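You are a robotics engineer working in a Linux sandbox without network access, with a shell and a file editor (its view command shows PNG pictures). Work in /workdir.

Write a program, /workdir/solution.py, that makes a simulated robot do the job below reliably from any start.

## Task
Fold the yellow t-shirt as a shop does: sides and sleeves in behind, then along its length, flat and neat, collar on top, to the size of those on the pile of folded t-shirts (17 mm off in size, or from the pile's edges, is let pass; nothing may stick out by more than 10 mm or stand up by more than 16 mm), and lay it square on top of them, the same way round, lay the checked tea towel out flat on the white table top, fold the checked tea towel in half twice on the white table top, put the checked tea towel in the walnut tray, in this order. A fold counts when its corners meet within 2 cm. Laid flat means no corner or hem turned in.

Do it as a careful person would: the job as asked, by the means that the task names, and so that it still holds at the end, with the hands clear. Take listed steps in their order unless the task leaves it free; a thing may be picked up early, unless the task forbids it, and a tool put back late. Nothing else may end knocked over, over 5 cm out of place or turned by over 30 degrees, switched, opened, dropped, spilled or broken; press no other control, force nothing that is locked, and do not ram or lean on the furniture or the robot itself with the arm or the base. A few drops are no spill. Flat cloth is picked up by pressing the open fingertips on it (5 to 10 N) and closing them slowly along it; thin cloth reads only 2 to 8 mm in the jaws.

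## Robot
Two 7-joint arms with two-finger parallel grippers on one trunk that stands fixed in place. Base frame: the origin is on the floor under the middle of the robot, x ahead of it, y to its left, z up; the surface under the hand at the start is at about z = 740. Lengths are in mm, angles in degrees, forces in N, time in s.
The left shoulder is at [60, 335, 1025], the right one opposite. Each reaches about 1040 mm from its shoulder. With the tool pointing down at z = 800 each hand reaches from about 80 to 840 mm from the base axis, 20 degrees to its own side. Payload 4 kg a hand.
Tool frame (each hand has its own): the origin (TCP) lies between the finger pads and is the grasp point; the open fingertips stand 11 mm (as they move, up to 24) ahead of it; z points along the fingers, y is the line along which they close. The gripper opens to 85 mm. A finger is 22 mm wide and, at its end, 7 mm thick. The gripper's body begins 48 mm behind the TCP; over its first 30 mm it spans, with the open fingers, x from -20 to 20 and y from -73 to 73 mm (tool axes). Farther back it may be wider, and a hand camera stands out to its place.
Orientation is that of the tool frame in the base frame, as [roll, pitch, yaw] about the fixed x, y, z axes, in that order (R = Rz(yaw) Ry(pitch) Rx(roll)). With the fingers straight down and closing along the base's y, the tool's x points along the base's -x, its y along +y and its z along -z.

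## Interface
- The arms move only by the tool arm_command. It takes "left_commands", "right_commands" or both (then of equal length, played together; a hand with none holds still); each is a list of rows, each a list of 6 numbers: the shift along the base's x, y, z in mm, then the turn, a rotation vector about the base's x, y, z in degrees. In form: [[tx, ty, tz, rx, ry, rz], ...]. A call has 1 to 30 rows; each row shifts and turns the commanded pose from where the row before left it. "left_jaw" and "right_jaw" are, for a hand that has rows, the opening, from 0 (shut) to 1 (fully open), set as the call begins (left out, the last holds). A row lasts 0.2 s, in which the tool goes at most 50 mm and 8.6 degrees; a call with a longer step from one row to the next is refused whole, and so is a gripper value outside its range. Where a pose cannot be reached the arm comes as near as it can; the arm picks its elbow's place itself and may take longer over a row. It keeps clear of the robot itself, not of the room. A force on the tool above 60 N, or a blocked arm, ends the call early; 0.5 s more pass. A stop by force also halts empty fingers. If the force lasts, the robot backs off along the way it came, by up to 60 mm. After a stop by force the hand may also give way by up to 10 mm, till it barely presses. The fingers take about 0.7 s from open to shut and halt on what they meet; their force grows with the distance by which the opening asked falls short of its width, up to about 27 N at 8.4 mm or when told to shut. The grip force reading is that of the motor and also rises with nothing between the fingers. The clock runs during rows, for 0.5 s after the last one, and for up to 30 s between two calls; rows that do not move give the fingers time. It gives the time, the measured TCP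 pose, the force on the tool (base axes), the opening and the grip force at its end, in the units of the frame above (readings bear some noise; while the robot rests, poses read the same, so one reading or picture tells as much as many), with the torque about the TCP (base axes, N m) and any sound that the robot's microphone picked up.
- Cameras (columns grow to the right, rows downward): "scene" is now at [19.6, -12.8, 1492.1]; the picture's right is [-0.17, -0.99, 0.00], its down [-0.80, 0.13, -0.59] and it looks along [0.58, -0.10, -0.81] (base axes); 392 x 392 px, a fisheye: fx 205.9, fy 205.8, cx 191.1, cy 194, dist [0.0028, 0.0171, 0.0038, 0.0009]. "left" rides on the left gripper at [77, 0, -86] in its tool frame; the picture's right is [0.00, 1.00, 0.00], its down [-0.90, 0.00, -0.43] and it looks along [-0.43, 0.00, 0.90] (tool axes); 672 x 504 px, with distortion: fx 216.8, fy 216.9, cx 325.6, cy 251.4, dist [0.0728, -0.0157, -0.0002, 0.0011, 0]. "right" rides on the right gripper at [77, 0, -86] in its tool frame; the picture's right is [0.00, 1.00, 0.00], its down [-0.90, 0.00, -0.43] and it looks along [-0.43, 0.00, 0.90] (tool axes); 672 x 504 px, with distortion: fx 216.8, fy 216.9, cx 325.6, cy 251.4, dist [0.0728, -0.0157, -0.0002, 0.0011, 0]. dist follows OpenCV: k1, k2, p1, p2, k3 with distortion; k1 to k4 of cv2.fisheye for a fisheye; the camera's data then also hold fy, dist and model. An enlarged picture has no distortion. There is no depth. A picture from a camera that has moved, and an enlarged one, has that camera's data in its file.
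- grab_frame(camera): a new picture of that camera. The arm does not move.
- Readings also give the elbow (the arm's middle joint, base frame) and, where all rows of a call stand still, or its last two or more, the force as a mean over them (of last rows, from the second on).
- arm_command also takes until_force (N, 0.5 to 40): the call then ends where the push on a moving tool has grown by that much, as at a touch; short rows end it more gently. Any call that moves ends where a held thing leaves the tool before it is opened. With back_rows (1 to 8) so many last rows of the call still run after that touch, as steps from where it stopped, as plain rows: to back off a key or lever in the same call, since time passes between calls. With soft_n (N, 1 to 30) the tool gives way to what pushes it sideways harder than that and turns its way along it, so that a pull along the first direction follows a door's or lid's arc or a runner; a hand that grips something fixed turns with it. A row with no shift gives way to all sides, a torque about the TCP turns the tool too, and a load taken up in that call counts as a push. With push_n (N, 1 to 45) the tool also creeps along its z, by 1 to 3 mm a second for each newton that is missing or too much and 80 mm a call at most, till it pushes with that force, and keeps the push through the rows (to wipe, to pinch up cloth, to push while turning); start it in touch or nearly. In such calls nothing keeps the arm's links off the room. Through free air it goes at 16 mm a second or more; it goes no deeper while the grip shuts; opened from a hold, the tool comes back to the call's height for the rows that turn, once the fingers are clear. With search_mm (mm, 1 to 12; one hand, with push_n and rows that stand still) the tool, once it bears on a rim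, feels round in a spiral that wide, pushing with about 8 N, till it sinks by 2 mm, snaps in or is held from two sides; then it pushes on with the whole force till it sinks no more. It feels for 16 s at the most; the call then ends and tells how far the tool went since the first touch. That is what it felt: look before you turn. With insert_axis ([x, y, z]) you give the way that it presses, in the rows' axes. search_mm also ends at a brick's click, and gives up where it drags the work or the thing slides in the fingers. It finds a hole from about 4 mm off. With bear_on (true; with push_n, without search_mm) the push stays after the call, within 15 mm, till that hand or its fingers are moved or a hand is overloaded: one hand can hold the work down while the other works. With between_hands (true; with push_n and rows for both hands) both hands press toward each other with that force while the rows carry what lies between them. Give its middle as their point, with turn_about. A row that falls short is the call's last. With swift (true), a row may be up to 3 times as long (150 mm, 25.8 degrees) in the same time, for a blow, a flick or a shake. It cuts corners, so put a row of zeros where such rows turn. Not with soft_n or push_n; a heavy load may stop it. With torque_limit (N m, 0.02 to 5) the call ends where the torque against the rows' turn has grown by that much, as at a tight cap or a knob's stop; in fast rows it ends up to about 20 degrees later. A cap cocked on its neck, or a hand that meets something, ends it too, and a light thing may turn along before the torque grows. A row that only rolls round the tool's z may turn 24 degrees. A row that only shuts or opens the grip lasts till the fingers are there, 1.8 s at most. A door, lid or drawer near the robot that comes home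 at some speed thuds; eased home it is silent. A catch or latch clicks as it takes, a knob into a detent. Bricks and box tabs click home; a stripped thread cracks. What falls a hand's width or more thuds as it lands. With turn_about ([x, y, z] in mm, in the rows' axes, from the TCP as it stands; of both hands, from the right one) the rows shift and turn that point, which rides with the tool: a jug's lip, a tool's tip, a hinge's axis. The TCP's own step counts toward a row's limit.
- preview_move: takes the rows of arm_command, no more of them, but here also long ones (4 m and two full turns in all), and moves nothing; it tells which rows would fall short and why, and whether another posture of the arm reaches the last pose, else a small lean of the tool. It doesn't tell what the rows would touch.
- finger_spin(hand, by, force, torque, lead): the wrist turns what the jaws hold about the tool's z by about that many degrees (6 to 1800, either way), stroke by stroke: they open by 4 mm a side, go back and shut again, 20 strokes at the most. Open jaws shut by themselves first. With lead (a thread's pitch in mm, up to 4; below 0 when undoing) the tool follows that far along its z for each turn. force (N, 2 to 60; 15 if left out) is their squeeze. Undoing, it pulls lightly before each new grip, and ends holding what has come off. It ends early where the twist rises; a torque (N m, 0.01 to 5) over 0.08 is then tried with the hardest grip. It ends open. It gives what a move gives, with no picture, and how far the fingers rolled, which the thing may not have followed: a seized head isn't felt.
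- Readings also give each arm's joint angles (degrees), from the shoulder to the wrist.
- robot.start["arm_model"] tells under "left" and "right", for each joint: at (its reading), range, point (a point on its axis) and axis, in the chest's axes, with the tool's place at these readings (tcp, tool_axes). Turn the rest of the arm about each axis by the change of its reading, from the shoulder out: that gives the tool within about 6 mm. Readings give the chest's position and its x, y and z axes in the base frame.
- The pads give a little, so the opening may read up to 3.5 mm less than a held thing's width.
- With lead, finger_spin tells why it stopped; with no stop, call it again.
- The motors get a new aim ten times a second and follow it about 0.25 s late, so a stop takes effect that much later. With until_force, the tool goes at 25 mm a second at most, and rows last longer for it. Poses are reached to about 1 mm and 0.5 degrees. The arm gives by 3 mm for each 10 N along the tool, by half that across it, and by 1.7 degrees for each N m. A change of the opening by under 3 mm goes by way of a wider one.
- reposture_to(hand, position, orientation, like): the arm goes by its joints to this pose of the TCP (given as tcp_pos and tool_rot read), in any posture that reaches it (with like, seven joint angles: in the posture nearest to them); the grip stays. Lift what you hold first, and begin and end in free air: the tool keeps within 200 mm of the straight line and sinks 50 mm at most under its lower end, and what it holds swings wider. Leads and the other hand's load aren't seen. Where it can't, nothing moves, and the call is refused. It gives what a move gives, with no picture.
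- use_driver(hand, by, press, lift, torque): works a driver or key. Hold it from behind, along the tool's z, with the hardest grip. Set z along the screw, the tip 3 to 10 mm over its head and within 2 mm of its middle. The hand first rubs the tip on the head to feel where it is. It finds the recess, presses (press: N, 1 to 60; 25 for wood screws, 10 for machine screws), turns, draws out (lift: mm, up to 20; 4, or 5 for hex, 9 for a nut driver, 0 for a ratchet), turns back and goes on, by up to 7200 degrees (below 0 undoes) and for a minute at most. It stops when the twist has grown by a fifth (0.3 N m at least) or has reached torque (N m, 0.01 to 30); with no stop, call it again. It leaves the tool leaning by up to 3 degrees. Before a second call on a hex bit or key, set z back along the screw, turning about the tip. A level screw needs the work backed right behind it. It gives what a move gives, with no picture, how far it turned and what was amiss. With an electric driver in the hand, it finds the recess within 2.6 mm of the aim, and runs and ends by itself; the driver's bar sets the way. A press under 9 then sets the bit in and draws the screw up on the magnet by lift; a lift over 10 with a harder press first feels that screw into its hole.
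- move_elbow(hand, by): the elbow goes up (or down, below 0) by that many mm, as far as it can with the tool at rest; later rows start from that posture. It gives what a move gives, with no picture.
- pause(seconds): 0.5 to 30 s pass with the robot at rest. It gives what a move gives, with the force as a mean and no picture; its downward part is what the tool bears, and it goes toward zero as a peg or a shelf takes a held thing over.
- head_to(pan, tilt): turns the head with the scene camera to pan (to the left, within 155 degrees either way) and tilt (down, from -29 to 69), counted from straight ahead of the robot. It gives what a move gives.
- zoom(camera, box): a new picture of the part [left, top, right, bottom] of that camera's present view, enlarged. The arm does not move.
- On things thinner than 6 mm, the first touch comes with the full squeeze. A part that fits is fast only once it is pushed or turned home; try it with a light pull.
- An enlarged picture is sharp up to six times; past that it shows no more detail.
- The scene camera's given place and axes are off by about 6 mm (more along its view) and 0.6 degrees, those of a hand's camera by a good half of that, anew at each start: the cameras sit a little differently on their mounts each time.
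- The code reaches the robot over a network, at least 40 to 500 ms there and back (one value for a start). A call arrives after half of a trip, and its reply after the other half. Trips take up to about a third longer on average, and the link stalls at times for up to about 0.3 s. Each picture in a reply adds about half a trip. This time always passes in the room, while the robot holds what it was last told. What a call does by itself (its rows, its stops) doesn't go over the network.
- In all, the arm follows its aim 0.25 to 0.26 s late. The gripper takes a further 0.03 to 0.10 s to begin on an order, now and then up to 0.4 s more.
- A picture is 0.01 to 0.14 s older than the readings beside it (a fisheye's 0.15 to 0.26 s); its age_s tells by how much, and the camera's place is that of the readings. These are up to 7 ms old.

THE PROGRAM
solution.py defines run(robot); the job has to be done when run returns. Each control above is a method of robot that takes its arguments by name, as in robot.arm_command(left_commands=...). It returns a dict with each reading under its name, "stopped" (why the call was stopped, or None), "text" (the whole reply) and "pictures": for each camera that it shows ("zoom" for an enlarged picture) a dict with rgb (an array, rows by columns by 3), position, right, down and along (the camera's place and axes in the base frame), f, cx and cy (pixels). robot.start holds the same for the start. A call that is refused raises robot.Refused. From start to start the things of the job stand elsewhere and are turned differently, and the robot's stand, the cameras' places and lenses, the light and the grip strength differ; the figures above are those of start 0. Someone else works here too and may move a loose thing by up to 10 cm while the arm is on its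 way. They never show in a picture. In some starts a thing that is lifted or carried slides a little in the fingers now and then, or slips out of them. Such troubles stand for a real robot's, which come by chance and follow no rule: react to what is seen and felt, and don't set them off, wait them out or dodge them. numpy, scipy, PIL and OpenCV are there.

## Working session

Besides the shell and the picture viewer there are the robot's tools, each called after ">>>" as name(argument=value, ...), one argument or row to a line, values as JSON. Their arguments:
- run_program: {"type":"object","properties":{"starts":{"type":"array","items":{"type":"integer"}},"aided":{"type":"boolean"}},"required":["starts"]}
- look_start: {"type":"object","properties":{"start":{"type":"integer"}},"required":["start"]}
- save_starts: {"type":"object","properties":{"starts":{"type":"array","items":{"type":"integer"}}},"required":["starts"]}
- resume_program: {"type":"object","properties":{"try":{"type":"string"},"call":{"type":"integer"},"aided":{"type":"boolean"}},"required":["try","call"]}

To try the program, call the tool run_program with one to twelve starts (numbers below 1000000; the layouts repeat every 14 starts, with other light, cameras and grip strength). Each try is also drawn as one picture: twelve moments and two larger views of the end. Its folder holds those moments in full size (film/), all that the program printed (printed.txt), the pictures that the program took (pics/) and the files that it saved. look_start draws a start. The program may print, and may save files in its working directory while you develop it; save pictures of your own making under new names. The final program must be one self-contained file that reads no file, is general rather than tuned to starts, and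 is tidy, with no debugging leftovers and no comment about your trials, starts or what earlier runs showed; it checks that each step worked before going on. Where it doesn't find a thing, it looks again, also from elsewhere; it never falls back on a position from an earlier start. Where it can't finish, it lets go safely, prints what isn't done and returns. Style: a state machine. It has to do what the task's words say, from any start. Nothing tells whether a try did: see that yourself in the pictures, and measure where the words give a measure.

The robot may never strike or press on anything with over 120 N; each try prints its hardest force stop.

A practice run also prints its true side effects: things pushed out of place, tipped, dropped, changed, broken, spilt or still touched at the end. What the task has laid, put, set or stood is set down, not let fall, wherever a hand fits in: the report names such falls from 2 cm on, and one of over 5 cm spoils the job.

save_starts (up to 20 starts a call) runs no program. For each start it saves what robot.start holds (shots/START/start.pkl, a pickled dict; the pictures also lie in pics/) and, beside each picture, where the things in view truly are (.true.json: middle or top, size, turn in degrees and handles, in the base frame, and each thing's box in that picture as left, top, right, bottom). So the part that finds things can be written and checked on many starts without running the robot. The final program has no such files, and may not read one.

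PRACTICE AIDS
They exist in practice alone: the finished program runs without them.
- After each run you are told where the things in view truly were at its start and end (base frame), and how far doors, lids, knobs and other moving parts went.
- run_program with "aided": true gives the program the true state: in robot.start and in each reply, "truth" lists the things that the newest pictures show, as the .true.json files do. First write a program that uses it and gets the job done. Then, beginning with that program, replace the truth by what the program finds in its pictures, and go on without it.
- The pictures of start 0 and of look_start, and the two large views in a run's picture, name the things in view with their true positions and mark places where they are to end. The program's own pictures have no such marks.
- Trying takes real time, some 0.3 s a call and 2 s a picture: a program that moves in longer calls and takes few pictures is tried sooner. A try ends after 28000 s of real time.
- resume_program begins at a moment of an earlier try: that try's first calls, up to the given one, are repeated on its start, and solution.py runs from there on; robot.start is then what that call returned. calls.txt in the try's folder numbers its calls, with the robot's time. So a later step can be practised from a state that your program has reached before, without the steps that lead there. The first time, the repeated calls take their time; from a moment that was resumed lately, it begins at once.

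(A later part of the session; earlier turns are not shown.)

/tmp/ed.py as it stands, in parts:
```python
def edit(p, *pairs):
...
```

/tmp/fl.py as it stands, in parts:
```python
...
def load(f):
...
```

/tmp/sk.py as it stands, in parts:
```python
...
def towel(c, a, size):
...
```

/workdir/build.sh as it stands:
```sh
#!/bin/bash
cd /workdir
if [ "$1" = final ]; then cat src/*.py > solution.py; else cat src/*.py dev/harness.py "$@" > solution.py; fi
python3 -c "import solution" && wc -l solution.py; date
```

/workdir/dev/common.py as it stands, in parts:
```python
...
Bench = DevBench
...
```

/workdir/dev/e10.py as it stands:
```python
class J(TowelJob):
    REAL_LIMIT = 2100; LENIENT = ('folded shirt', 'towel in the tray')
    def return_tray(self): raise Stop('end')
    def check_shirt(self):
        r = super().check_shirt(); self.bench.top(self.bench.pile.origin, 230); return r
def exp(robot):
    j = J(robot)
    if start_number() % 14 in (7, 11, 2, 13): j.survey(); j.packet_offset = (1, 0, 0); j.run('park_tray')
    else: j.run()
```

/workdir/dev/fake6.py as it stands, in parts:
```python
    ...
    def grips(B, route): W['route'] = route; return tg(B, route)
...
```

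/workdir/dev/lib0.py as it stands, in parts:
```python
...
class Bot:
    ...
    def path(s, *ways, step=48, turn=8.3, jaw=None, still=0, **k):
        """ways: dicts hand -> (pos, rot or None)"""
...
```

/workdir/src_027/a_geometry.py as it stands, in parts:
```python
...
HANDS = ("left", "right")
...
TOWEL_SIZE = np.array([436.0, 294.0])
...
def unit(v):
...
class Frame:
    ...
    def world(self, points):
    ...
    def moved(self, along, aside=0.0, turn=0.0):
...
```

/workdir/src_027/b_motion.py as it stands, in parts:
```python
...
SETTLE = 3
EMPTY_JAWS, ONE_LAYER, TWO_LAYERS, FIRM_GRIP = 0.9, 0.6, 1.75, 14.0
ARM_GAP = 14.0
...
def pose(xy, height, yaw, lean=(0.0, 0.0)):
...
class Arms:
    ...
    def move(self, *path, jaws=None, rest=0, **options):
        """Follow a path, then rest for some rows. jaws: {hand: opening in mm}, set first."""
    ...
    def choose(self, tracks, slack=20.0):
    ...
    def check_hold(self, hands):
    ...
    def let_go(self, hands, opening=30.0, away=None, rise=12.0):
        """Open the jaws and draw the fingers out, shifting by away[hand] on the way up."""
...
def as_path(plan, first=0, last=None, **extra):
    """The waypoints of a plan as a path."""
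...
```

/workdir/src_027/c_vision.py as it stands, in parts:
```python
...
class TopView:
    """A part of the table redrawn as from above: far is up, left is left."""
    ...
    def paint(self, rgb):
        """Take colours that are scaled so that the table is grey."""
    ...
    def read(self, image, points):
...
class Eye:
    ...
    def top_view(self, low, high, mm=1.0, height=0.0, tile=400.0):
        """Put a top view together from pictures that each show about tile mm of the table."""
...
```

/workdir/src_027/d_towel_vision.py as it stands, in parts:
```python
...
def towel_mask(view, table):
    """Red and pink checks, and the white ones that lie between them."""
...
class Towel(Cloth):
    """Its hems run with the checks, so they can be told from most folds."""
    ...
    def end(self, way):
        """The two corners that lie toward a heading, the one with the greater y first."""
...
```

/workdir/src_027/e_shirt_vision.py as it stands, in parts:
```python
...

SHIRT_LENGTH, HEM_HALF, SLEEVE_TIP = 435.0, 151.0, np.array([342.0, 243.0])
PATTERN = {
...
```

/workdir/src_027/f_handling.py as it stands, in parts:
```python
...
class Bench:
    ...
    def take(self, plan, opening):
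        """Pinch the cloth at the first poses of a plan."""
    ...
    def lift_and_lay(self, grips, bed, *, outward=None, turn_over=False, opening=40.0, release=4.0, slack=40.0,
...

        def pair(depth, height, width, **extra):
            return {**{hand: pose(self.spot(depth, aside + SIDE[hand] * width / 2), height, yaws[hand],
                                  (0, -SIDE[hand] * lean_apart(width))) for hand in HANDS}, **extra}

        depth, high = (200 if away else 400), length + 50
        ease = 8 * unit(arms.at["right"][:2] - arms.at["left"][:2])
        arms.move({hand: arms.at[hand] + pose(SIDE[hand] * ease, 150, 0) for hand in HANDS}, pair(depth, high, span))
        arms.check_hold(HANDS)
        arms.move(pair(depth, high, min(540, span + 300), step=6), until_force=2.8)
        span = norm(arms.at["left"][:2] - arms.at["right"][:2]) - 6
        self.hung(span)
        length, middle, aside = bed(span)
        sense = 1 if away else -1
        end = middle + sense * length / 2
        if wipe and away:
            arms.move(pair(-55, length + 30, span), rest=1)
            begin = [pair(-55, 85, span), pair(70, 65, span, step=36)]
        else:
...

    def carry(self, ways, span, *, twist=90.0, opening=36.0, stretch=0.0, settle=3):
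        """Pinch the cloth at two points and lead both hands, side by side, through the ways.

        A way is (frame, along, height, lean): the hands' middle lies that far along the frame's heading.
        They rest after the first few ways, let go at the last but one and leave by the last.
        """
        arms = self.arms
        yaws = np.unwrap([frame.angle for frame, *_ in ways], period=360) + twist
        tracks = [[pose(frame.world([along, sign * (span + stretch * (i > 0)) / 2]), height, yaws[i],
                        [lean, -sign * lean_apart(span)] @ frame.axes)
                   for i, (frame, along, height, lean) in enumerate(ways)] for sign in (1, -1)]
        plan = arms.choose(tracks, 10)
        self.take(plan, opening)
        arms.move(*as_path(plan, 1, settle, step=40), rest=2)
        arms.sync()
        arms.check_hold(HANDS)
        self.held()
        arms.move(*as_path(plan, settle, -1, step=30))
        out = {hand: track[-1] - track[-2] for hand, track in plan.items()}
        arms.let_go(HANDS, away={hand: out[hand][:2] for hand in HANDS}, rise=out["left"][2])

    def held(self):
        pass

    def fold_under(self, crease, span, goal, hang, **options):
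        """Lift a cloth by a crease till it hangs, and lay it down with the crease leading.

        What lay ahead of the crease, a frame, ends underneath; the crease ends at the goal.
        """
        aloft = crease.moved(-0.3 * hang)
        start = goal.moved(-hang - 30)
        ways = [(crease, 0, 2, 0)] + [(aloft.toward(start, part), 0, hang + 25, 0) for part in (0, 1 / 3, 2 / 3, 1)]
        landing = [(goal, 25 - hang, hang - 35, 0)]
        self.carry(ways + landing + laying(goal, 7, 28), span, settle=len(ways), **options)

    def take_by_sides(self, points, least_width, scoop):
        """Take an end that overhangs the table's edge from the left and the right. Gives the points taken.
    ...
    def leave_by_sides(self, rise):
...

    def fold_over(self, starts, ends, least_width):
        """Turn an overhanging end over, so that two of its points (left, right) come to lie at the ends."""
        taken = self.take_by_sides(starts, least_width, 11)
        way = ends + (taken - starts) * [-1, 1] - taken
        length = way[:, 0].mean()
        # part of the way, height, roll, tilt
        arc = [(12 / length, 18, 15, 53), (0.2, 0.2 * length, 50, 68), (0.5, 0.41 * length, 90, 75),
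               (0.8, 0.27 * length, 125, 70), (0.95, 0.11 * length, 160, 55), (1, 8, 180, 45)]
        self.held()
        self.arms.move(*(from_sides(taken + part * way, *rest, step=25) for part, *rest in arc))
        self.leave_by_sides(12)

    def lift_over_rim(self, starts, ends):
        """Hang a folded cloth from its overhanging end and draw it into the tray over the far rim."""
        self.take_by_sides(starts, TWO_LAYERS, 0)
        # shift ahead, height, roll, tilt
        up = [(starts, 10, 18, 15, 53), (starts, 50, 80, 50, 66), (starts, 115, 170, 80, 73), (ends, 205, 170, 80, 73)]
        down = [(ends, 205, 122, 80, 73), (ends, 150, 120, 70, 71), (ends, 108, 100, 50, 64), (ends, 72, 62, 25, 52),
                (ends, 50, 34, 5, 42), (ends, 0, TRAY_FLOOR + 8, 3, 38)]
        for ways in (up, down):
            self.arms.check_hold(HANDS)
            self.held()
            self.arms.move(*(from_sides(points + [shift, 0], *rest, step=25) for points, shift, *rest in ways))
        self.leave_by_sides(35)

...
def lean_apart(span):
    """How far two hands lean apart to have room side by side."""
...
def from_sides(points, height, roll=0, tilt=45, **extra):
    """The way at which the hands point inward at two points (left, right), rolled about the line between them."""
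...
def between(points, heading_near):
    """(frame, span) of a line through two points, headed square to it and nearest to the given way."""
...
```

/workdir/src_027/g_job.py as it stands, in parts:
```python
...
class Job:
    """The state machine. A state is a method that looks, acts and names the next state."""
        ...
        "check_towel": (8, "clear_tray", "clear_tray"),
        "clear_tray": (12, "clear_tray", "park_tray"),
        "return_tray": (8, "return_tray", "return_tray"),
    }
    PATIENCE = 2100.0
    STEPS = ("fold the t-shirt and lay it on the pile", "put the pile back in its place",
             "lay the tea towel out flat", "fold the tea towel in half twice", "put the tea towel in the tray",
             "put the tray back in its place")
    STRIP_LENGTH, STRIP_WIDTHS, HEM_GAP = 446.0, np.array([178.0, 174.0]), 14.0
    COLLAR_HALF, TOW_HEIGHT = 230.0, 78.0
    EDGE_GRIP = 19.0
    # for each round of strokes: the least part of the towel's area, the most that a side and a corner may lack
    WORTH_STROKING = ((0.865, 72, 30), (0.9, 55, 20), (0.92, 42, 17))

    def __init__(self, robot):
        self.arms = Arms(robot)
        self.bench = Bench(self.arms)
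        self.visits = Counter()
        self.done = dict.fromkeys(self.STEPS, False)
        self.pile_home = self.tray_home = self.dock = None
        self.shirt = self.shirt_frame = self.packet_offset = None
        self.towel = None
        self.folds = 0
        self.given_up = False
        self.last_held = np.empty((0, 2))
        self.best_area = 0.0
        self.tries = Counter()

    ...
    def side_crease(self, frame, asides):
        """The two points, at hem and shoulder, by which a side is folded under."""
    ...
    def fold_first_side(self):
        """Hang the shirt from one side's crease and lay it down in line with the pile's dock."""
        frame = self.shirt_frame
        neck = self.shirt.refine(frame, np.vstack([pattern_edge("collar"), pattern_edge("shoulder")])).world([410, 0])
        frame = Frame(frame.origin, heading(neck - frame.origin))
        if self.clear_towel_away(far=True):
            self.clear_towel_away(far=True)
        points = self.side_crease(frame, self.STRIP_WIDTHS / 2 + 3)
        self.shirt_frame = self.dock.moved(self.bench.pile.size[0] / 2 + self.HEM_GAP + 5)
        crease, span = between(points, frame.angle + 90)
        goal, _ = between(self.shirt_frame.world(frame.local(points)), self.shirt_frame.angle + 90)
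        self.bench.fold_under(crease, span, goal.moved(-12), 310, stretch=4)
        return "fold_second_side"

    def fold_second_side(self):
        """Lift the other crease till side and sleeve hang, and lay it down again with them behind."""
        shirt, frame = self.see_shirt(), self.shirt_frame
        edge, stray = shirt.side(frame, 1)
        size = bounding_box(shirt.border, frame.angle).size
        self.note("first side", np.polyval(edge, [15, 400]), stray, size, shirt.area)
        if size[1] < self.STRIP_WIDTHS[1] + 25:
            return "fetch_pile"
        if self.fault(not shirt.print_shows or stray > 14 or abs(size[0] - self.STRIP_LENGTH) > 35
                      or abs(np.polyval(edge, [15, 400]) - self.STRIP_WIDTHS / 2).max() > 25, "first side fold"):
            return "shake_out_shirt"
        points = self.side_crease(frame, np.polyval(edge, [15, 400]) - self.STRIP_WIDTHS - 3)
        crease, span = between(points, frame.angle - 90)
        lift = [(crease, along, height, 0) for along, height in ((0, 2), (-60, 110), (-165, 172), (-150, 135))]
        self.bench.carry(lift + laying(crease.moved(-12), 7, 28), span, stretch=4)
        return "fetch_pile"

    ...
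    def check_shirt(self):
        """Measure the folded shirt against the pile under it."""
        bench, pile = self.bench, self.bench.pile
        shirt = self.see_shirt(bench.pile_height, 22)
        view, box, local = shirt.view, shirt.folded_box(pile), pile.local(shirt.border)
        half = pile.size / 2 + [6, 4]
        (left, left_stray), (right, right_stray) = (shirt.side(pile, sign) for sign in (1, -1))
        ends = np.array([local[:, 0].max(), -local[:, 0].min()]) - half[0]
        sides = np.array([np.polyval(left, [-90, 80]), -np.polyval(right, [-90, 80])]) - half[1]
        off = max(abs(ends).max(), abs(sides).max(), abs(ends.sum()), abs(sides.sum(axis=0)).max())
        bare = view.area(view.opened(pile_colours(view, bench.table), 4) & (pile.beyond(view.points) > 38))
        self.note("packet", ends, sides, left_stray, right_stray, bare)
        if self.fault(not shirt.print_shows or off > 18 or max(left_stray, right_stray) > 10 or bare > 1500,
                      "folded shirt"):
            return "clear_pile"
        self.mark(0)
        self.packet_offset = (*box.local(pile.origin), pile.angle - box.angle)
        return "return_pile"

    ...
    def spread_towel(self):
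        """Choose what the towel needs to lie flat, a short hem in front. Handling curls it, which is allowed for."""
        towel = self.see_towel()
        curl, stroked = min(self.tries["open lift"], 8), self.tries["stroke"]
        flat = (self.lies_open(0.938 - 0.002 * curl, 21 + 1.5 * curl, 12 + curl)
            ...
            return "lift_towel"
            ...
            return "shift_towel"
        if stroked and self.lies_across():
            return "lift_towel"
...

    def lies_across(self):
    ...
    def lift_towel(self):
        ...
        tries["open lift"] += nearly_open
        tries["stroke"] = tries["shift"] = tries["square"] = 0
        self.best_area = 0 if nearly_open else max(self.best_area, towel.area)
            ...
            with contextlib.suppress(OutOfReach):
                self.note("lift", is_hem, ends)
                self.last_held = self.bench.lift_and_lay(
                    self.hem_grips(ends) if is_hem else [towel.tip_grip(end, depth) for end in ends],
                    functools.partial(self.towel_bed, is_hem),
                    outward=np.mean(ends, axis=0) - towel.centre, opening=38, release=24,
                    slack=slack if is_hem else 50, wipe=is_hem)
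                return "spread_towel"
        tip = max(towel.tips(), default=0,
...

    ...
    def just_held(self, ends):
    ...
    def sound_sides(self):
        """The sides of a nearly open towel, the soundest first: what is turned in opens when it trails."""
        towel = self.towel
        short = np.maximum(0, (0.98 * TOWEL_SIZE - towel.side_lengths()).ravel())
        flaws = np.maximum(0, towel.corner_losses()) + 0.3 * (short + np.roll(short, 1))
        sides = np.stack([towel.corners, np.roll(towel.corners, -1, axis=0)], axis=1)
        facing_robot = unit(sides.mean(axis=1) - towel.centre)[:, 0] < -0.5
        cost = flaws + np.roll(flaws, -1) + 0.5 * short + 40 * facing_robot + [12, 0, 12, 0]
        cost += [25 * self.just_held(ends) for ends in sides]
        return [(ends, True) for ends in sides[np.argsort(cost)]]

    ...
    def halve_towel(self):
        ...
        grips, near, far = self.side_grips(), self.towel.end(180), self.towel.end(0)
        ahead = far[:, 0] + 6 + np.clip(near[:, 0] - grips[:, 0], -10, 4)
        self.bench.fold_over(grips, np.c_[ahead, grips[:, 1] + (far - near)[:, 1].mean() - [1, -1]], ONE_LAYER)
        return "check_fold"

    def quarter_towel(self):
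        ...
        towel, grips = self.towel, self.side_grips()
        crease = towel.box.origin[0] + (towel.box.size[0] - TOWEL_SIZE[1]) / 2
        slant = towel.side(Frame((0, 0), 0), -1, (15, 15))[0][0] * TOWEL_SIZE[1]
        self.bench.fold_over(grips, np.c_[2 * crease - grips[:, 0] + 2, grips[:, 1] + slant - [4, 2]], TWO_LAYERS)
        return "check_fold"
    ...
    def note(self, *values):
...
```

```bash
cd /workdir && cat /tmp/ed.py && cat > /tmp/e28.py <<'E'
import sys; sys.path.insert(0,'/tmp')
from ed import *
F='/workdir/src/f_handling.py'; G='/workdir/src/g_job.py'
edit('/workdir/src/b_motion.py',("EMPTY_JAWS, ONE_LAYER, TWO_LAYERS, FIRM_GRIP = 0.9, 0.6, 1.75, 14.0","EMPTY_JAWS, ONE_LAYER, TWO_LAYERS, FRONT_AND_BACK, FIRM_GRIP = 0.9, 0.6, 1.75, 2.45, 14.0"))
edit('/workdir/src/e_shirt_vision.py',("SHIRT_LENGTH, HEM_HALF, SLEEVE_TIP = 435.0, 151.0, np.array([342.0, 243.0])","SHIRT_LENGTH, HEM_HALF = 435.0, 151.0"))
edit(F,('''        tracks = [[pose(frame.world([along, sign * (span + stretch * (i > 0)) / 2]), height, yaws[i],
                        [lean, -sign * lean_apart(span)] @ frame.axes)
                   for i, (frame, along, height, lean) in enumerate(ways)] for sign in (1, -1)]
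        plan = arms.choose(tracks, 10)
        self.take(plan, opening)
        arms.move(*as_path(plan, 1, settle, step=40), rest=2)
''','''        for width in (span, 0.95 * span):
            tracks = [[pose(frame.world([along, sign * (width + stretch * (i > 0)) / 2]), height, yaws[i],
                            [lean, -sign * lean_apart(width)] @ frame.axes)
                       for i, (frame, along, height, lean) in enumerate(ways)] for sign in (1, -1)]
            plan = arms.choose(tracks, 10)
            self.take(plan, opening)
            if width < span or min(map(arms.width, HANDS)) > FRONT_AND_BACK:
                break
            arms.let_go(HANDS)
        arms.move(*as_path(plan, 1, settle, step=40), rest=4)
'''),
('''        arms.check_hold(HANDS)
        self.held()
        arms.move(*as_path(plan, settle''','''        arms.check_hold(HANDS)
        arms.move(*as_path(plan, settle'''),
('''    def held(self):
        pass

''',''),
('''    def carry(self, ways, span, *, twist=90.0, opening=36.0, stretch=0.0, settle=3):
        """Pinch the cloth at two points''','''    def carry(self, ways, span, *, opening=36.0, stretch=4.0, settle=3):
        """Pinch the shirt at two points'''),
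("period=360) + twist","period=360) + 90"),
("def fold_under(self, crease, span, goal, hang, **options):","def fold_under(self, crease, span, goal, hang):"),
("span, settle=len(ways), **options)","span, settle=len(ways))"),
('''            self.arms.check_hold(HANDS)
            self.held()
''','''            self.arms.check_hold(HANDS)
'''))
between(F,'    def fold_over(self','    def lift_over_rim','''    def drift(self, view, point, most=14):
        """How far the cloth round a point has slid since a view was taken."""
        now = self.eye.top_view(point - 65, point + 65)
        before = view.read(view.warmth, now.points[most:-most, most:-most])
        likeness = cv2.matchTemplate(now.warmth, before, cv2.TM_CCOEFF_NORMED)
        return (most - np.array(np.unravel_index(likeness.argmax(), likeness.shape))) * (likeness.max() > 0.7)

    def fold_over(self, view, starts, ends, least_width):
        """Turn an overhanging end over, so that two of its points (left, right) come to lie at the ends."""
        arms = self.arms
        taken = self.take_by_sides(starts, least_width, 11)
        way = ends + (taken - starts) * [-1, 1] - taken
        length = way[:, 0].mean()
        # part of the way, height, roll, tilt
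        arc = [(12 / length, 18, 15, 53), (0.2, 0.2 * length, 50, 68), (0.35, 0.305 * length, 70, 71.5),
               (0.5, 0.41 * length, 90, 75), (0.8, 0.27 * length, 125, 70), (0.95, 0.11 * length, 160, 55),
               (1, 8, 180, 45)]
        arms.move(*(from_sides(taken + part * way, *rest, step=25) for part, *rest in arc[:3]))
        way += self.drift(view, ends.mean(axis=0) - [25, 0])
        arms.move(*(from_sides(taken + part * way, *rest, step=25) for part, *rest in arc[3:]))
        self.leave_by_sides(12)

''')
edit(G,("np.array([178.0, 174.0])","np.array([182.0, 182.0])"),
("self.side_crease(frame, self.STRIP_WIDTHS / 2 + 3)","self.side_crease(frame, self.STRIP_WIDTHS / 2 + [3, 10])"),
("goal.moved(-12), 310, stretch=4)","goal.moved(-12), 310)"),
("7, 28), span, stretch=4)","7, 28), span)"),
("abs(ends.sum()), abs(sides.sum(axis=0)).max())","abs(ends.sum()), sides.sum(axis=0).max(), -sides.sum() / 2)"),
('tries["stroke"] = tries["shift"] = tries["square"] = 0','tries["stroke"] = tries["shift"] = 0'),
("        if stroked and self.lies_across():","        if (flat or stroked) and self.lies_across():"),
("        self.best_area = 0.0\n","        self.best_area = self.turning = 0.0\n"),
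('''                self.note("lift", is_hem, ends)
''','''                self.note("lift", is_hem, ends)
                outward = unit(np.mean(ends, axis=0) - towel.centre)
'''),
('''                    functools.partial(self.towel_bed, is_hem),
                    outward=np.mean(ends, axis=0) - towel.centre, opening=38, release=24,
                    slack=slack if is_hem else 50, wipe=is_hem)
''','''                    functools.partial(self.towel_bed, is_hem), outward=outward, opening=38, release=24,
                    slack=slack if is_hem else 50, wipe=is_hem)
                self.turning = round(outward[1]) or self.turning
'''),
('''        """The sides of a nearly open towel, the soundest first: what is turned in opens when it trails."""''',
'''        """The sides of a nearly open towel, the soundest first: what is turned in opens when it trails.

        A hem that is doubled all along does not show, so the towel is turned on the same way round.
        """'''),
('''        facing_robot = unit(sides.mean(axis=1) - towel.centre)[:, 0] < -0.5
        cost = flaws + np.roll(flaws, -1) + 0.5 * short + 40 * facing_robot + [12, 0, 12, 0]
        cost += [25 * self.just_held(ends) for ends in sides]
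''','''        ahead, left = unit(sides.mean(axis=1) - towel.centre).T
        cost = flaws + np.roll(flaws, -1) + 0.5 * np.maximum(0, short - np.roll(short, 2)) + [12, 0, 12, 0]
        cost += 40 * (ahead < -0.5) + (left * self.turning < -0.5) * np.minimum(np.roll(short, 1), np.roll(short, -1))
        cost += [25 * self.just_held(ends) for ends in sides]
'''),
('''        ahead = far[:, 0] + 6 + np.clip(near[:, 0] - grips[:, 0], -10, 4)
        self.bench.fold_over(grips, np.c_[ahead, grips[:, 1] + (far - near)[:, 1].mean() - [1, -1]], ONE_LAYER)
''','''        length = np.average([far[:, 0] + 6 - grips[:, 0], [TOWEL_SIZE[0] - 4] * 2], axis=0, weights=[1, 2])
        way = np.c_[length + 1.3 * np.clip(near[:, 0] - grips[:, 0], -10, 4), (far - near)[:, 1].mean() + [0, 2]]
        self.bench.fold_over(self.towel.view, grips, grips + way, ONE_LAYER)
'''),
('''        crease = towel.box.origin[0] + (towel.box.size[0] - TOWEL_SIZE[1]) / 2
''','''        to_far_end = towel.box.origin[0] + towel.box.size[0] / 2 - grips[:, 0]
        length = to_far_end + 0.35 * (to_far_end - TOWEL_SIZE[1])
'''),
("self.bench.fold_over(grips, np.c_[2 * crease - grips[:, 0] + 2, grips[:, 1] + slant - [4, 2]], TWO_LAYERS)","self.bench.fold_over(towel.view, grips, grips + np.c_[length, slant - [2, 0]], TWO_LAYERS)"))
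E
python3 /tmp/e28.py && grep -n "STRIP_WIDTHS" src/*.py; sed -n 1,60p dev/fake6.py
```

```text
def edit(p, *pairs):
    s = open(p).read()
    for a, b in pairs:
        assert s.count(a) == 1, (p, a)
        s = s.replace(a, b)
    open(p, 'w').write(s)
def between(p, a, b, new):
    s = open(p).read(); i = s.index(a); j = s.index(b, i); open(p, 'w').write(s[:i] + new + s[j:])
src/g_job.py:38:    STRIP_LENGTH, STRIP_WIDTHS, HEM_GAP = 446.0, np.array([182.0, 182.0]), 14.0
src/g_job.py:222:        points = self.side_crease(frame, self.STRIP_WIDTHS / 2 + [3, 10])
src/g_job.py:235:        if size[1] < self.STRIP_WIDTHS[1] + 25:
src/g_job.py:238:                      or abs(np.polyval(edge, [15, 400]) - self.STRIP_WIDTHS / 2).max() > 25, "first side fold"):
src/g_job.py:240:        points = self.side_crease(frame, np.polyval(edge, [15, 400]) - self.STRIP_WIDTHS - 3)
src/g_job.py:255:                      or max(left_stray, right_stray) > 14 or abs(widths - self.STRIP_WIDTHS).max() > 24, "strip"):
# dry run of the towel states with drawn towels
import sys, os, cv2, time, numpy as np
sys.path.insert(0, '/workdir/dev'); from fake import Fake; from fake4 import YC, PILE, TRAY
def go(n, bad):
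    d = f'/tmp/fake_start{n}'; os.system(f'rm -rf {d}; mkdir {d}'); os.chdir(d)
    g = {'__name__': 'sol'}; exec(compile(open('/workdir/solution.py').read(), '/workdir/solution.py', 'exec'), g)
    Box, Fr = g['Box'], g['Frame']; D = g['DevBench']; D.held = D.hung = D.top = D.calibrate = D.dump = D.close_view = lambda *a: None; L = n % 14; p = PILE[L]
    W = dict(pile=Box(p[:2], p[2] + 90, (223, 182)), tray=Box(TRAY[L][:2], TRAY[L][2], (270, 194)), towel=Box((560, YC[L] + 360), 20, (260, 200)), bad=bad)
    def overview(B):
        B.arms.withdraw(); B.table = Box((699, YC[L]), 0, (690, 1190)); B.cloth_borders = {'towel': g['resample'](W['towel'].corners(), 12)}; return 1
    D.overview = overview; g['find_pile'] = lambda *a: W['pile']; g['find_tray'] = lambda *a: W['tray']; g['Arms'].feel_height = lambda *a: 40
    def look(B, name):
        B.arms.withdraw(); b = W['towel']; pts = b.corners()
        v = g['TopView'](pts.min(0) - 40, pts.max(0) + 40, 1.0, 0, np.array([20, 0, 750.])); m = v.filled(pts)
        l = np.floor((b.local(v.points) + b.size / 2) / 21).astype(int) % 2; k = (1 - l).sum(-1)
        rgb = np.ones(v.shape + (3,), np.float32); rgb[m] = np.array([[1.2, 1.2, 1.2], [1.2, .8, .8], [1.1, .25, .25]])[k[m]]; v.paint(rgb); B.cloth_borders['towel'] = g['resample'](pts, 12)
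        return v, g['towel_mask'](v, B.table)
    D.look = look; B0 = D.__mro__[1]; J = g['Job']; tg = B0.tray_grips
    def after(cls, name, f, base=None):
        o = getattr(base or cls, name)
        def w(s, *a, **k): r = o(s, *a, **k); f(s, *a); return r
        setattr(cls, name, w)
    def grips(B, route): W['route'] = route; return tg(B, route)
    D.tray_grips = grips
    after(D, 'slide_tray', lambda B, *a: W.update(tray=Box(W['route'][-1, :2], W['route'][-1, 2], B.tray.size)))
    after(D, 'lift_and_lay', lambda B, *a: W.update(towel=Box(B.spot(265), 88 * (n % 2) * (W['towel'].size[0] < 400), (436, 294))))
    after(D, 'trail_out', lambda B, *a: W.update(towel=Box(B.spot(a[3] if len(a) > 3 else 230), 88, (436, 120))))
    after(D, 'fold_over', lambda B, *a: W.update(towel=Box(B.spot(200), 91, (218, 146)) if W['towel'].size.max() < 400 else Box(B.spot(305), 91, (294, 218))))
    def intray(B, *a): W.update(towel=Box(W['tray'].origin, 90, (218 + 60 * W['bad'], 146)), bad=0)
    after(D, 'lift_over_rim', intray)
    def slid(j, depth): s = j.folded_size() - 2; W.update(towel=Box((j.bench.spot(depth + s[0] / 2)[0], W['towel'].origin[1]), 0, s))
    after(J, 'slide_towel', slid)
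    g['TowelJob'].res = lambda *a: None; g['J'].LENIENT = (); g['J'].return_tray = J.return_tray
    f = Fake(n); t = time.process_time(); j = g['J'](g['Spy'](f)); j.survey(); j.packet_offset = (1, 0, 0); j.run('park_tray')
    print(n, 'sim %.0f cpu %.0f' % (f.t, time.process_time() - t), flush=True); os.system("grep STATE log.txt | cut -d' ' -f2 | tr '\\n' ' '; echo")
for a in sys.argv[1:]: go(abs(int(a)), int(a) < 0)
```

```bash
cd /workdir && cat > /tmp/t1.py <<'E'
import sys; sys.path.insert(0,'/tmp')
from fl import *
import types
d,v,tb=load(glob.glob('/workdir/runs/027_start278/v26_*.pkl')[0])
def tv(lo,hi):
    n=TopView(lo,hi,1.0,0,v.camera); n.paint(np.stack([v.read(v.rgb[...,k],n.points-[5,-3]) for k in range(3)],-1)*0.7); return n
B=types.SimpleNamespace(eye=types.SimpleNamespace(top_view=tv))
print(Bench.drift(B,v,np.array([597.3,19.6])))
# side choice on the stuck towel
for n,turning in ((17,1),(19,-1),(21,-1),(23,1),(25,-1),(29,-1)):
    d,v,tb=load(glob.glob('/workdir/runs/027_start267/v%d_*.pkl'%n)[0]); t=Towel(v,towel_mask(v,tb),tb)
    J=types.SimpleNamespace(towel=t,turning=turning,last_held=t.end(0)); J.just_held=lambda e: Job.just_held(J,e)
    print(n,[np.round(unit(e.mean(0)-t.centre)).astype(int).tolist() for e,_ in Job.sound_sides(J)])
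E
python3 /tmp/t1.py; sed -i 's/D.held = D.hung = /D.drift = lambda *a: np.array([2, -2]); D.held = D.hung = /' dev/fake6.py; sed -i 's/REAL_LIMIT = 2100/REAL_LIMIT = 2500/' dev/e10.py; ./build.sh dev/common.py dev/e10.py && (python3 dev/fake6.py 7 -11 & python3 dev/fake4.py 0 5; wait) | cut -c1-700; for d in runs/027*; do grep -m1 "STATE return_pile" $d/log.txt; done
```

```text
[ 5 -3]
17 [[0, 1], [1, 0], [0, -1], [-1, 0]]
19 [[0, -1], [1, 0], [0, 1], [-1, 0]]
21 [[0, 1], [0, -1], [1, 0], [-1, 0]]
23 [[0, 1], [0, -1], [1, 0], [-1, 0]]
25 [[0, 1], [0, -1], [1, 0], [-1, 0]]
29 [[0, -1], [0, 1], [-1, 0], [1, 0]]
2214 solution.py
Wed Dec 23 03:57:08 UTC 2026
Not done: fold the t-shirt and lay it on the pile; put the pile back in its place
7 sim 361 cpu 4
survey park_tray spread_towel lift_towel spread_towel shift_towel spread_towel shift_towel spread_towel lift_towel spread_towel smooth_towel spread_towel edge_towel halve_towel check_fold edge_towel edge_towel quarter_towel check_fold edge_towel fetch_tray fetch_tray edge_towel load_tray check_towel return_tray return_tray 
FAULT folded shirt
sol.Stop: ok
0 y0 30.0 sim 223 cpu 3 tray->[884, -385, 96]/7 d_s:0 heap->[488, 370] shi:37 shi:2 fir:19 heap->[924, 370] fir:59 sec:13 _pi:5 pile->[486, -170, 90] ont:58 ont:4 n_p:6 pile->[603, -457, 118]
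sol.Stop: ok
5 y0 30.0 sim 220 cpu 3 tray->[844, -385, 96]/7 d_s:0 heap->[488, 370] shi:37 shi:2 fir:19 heap->[924, 370] fir:59 sec:20 _pi:4 pile->[547, -171, 97] ont:67 ont:4 n_p:4 pile->[581, -371, 88]
Not done: fold the t-shirt and lay it on the pile; put the pile back in its place
11 sim 788 cpu 8
survey park_tray spread_towel lift_towel spread_towel shift_towel spread_towel shift_towel spread_towel lift_towel spread_towel smooth_towel spread_towel edge_towel halve_towel check_fold edge_towel edge_towel quarter_towel check_fold edge_towel fetch_tray fetch_tray edge_towel load_tray check_towel clear_tray clear_tray park_tray park_tray spread_towel lift_towel spread_towel smooth_towel spread_towel lift_towel spread_towel smooth_towel spread_towel edge_towel halve_towel check_fold edge_towel edge_towel quarter_towel check_fold edge_towel fetch_tray fetch_tray edge_towel load_tray check_towel return_tray return_tray 
STATE return_pile call 161 sim 279.8 real 1726
STATE return_pile call 171 sim 366.9 real 2312
STATE return_pile call 174 sim 368.1 real 2235
STATE return_pile call 164 sim 275.7 real 1887
STATE return_pile call 177 sim 286.3 real 1896
STATE return_pile call 171 sim 327.2 real 2198
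STATE return_pile call 175 sim 287.2 real 1851
STATE return_pile call 161 sim 277.7 real 1764
STATE return_pile call 178 sim 400.8 real 2578
STATE return_pile call 169 sim 379.1 real 2644
STATE return_pile call 173 sim 300.7 real 1945
STATE return_pile call 167 sim 293.1 real 2142
```

```bash
cd /workdir && grep "NOTE packet" /tmp/fake_start0/log.txt
```

```text
NOTE packet [-5, -5] [[-5, -5], [-13, -13]] 0 0 0
```

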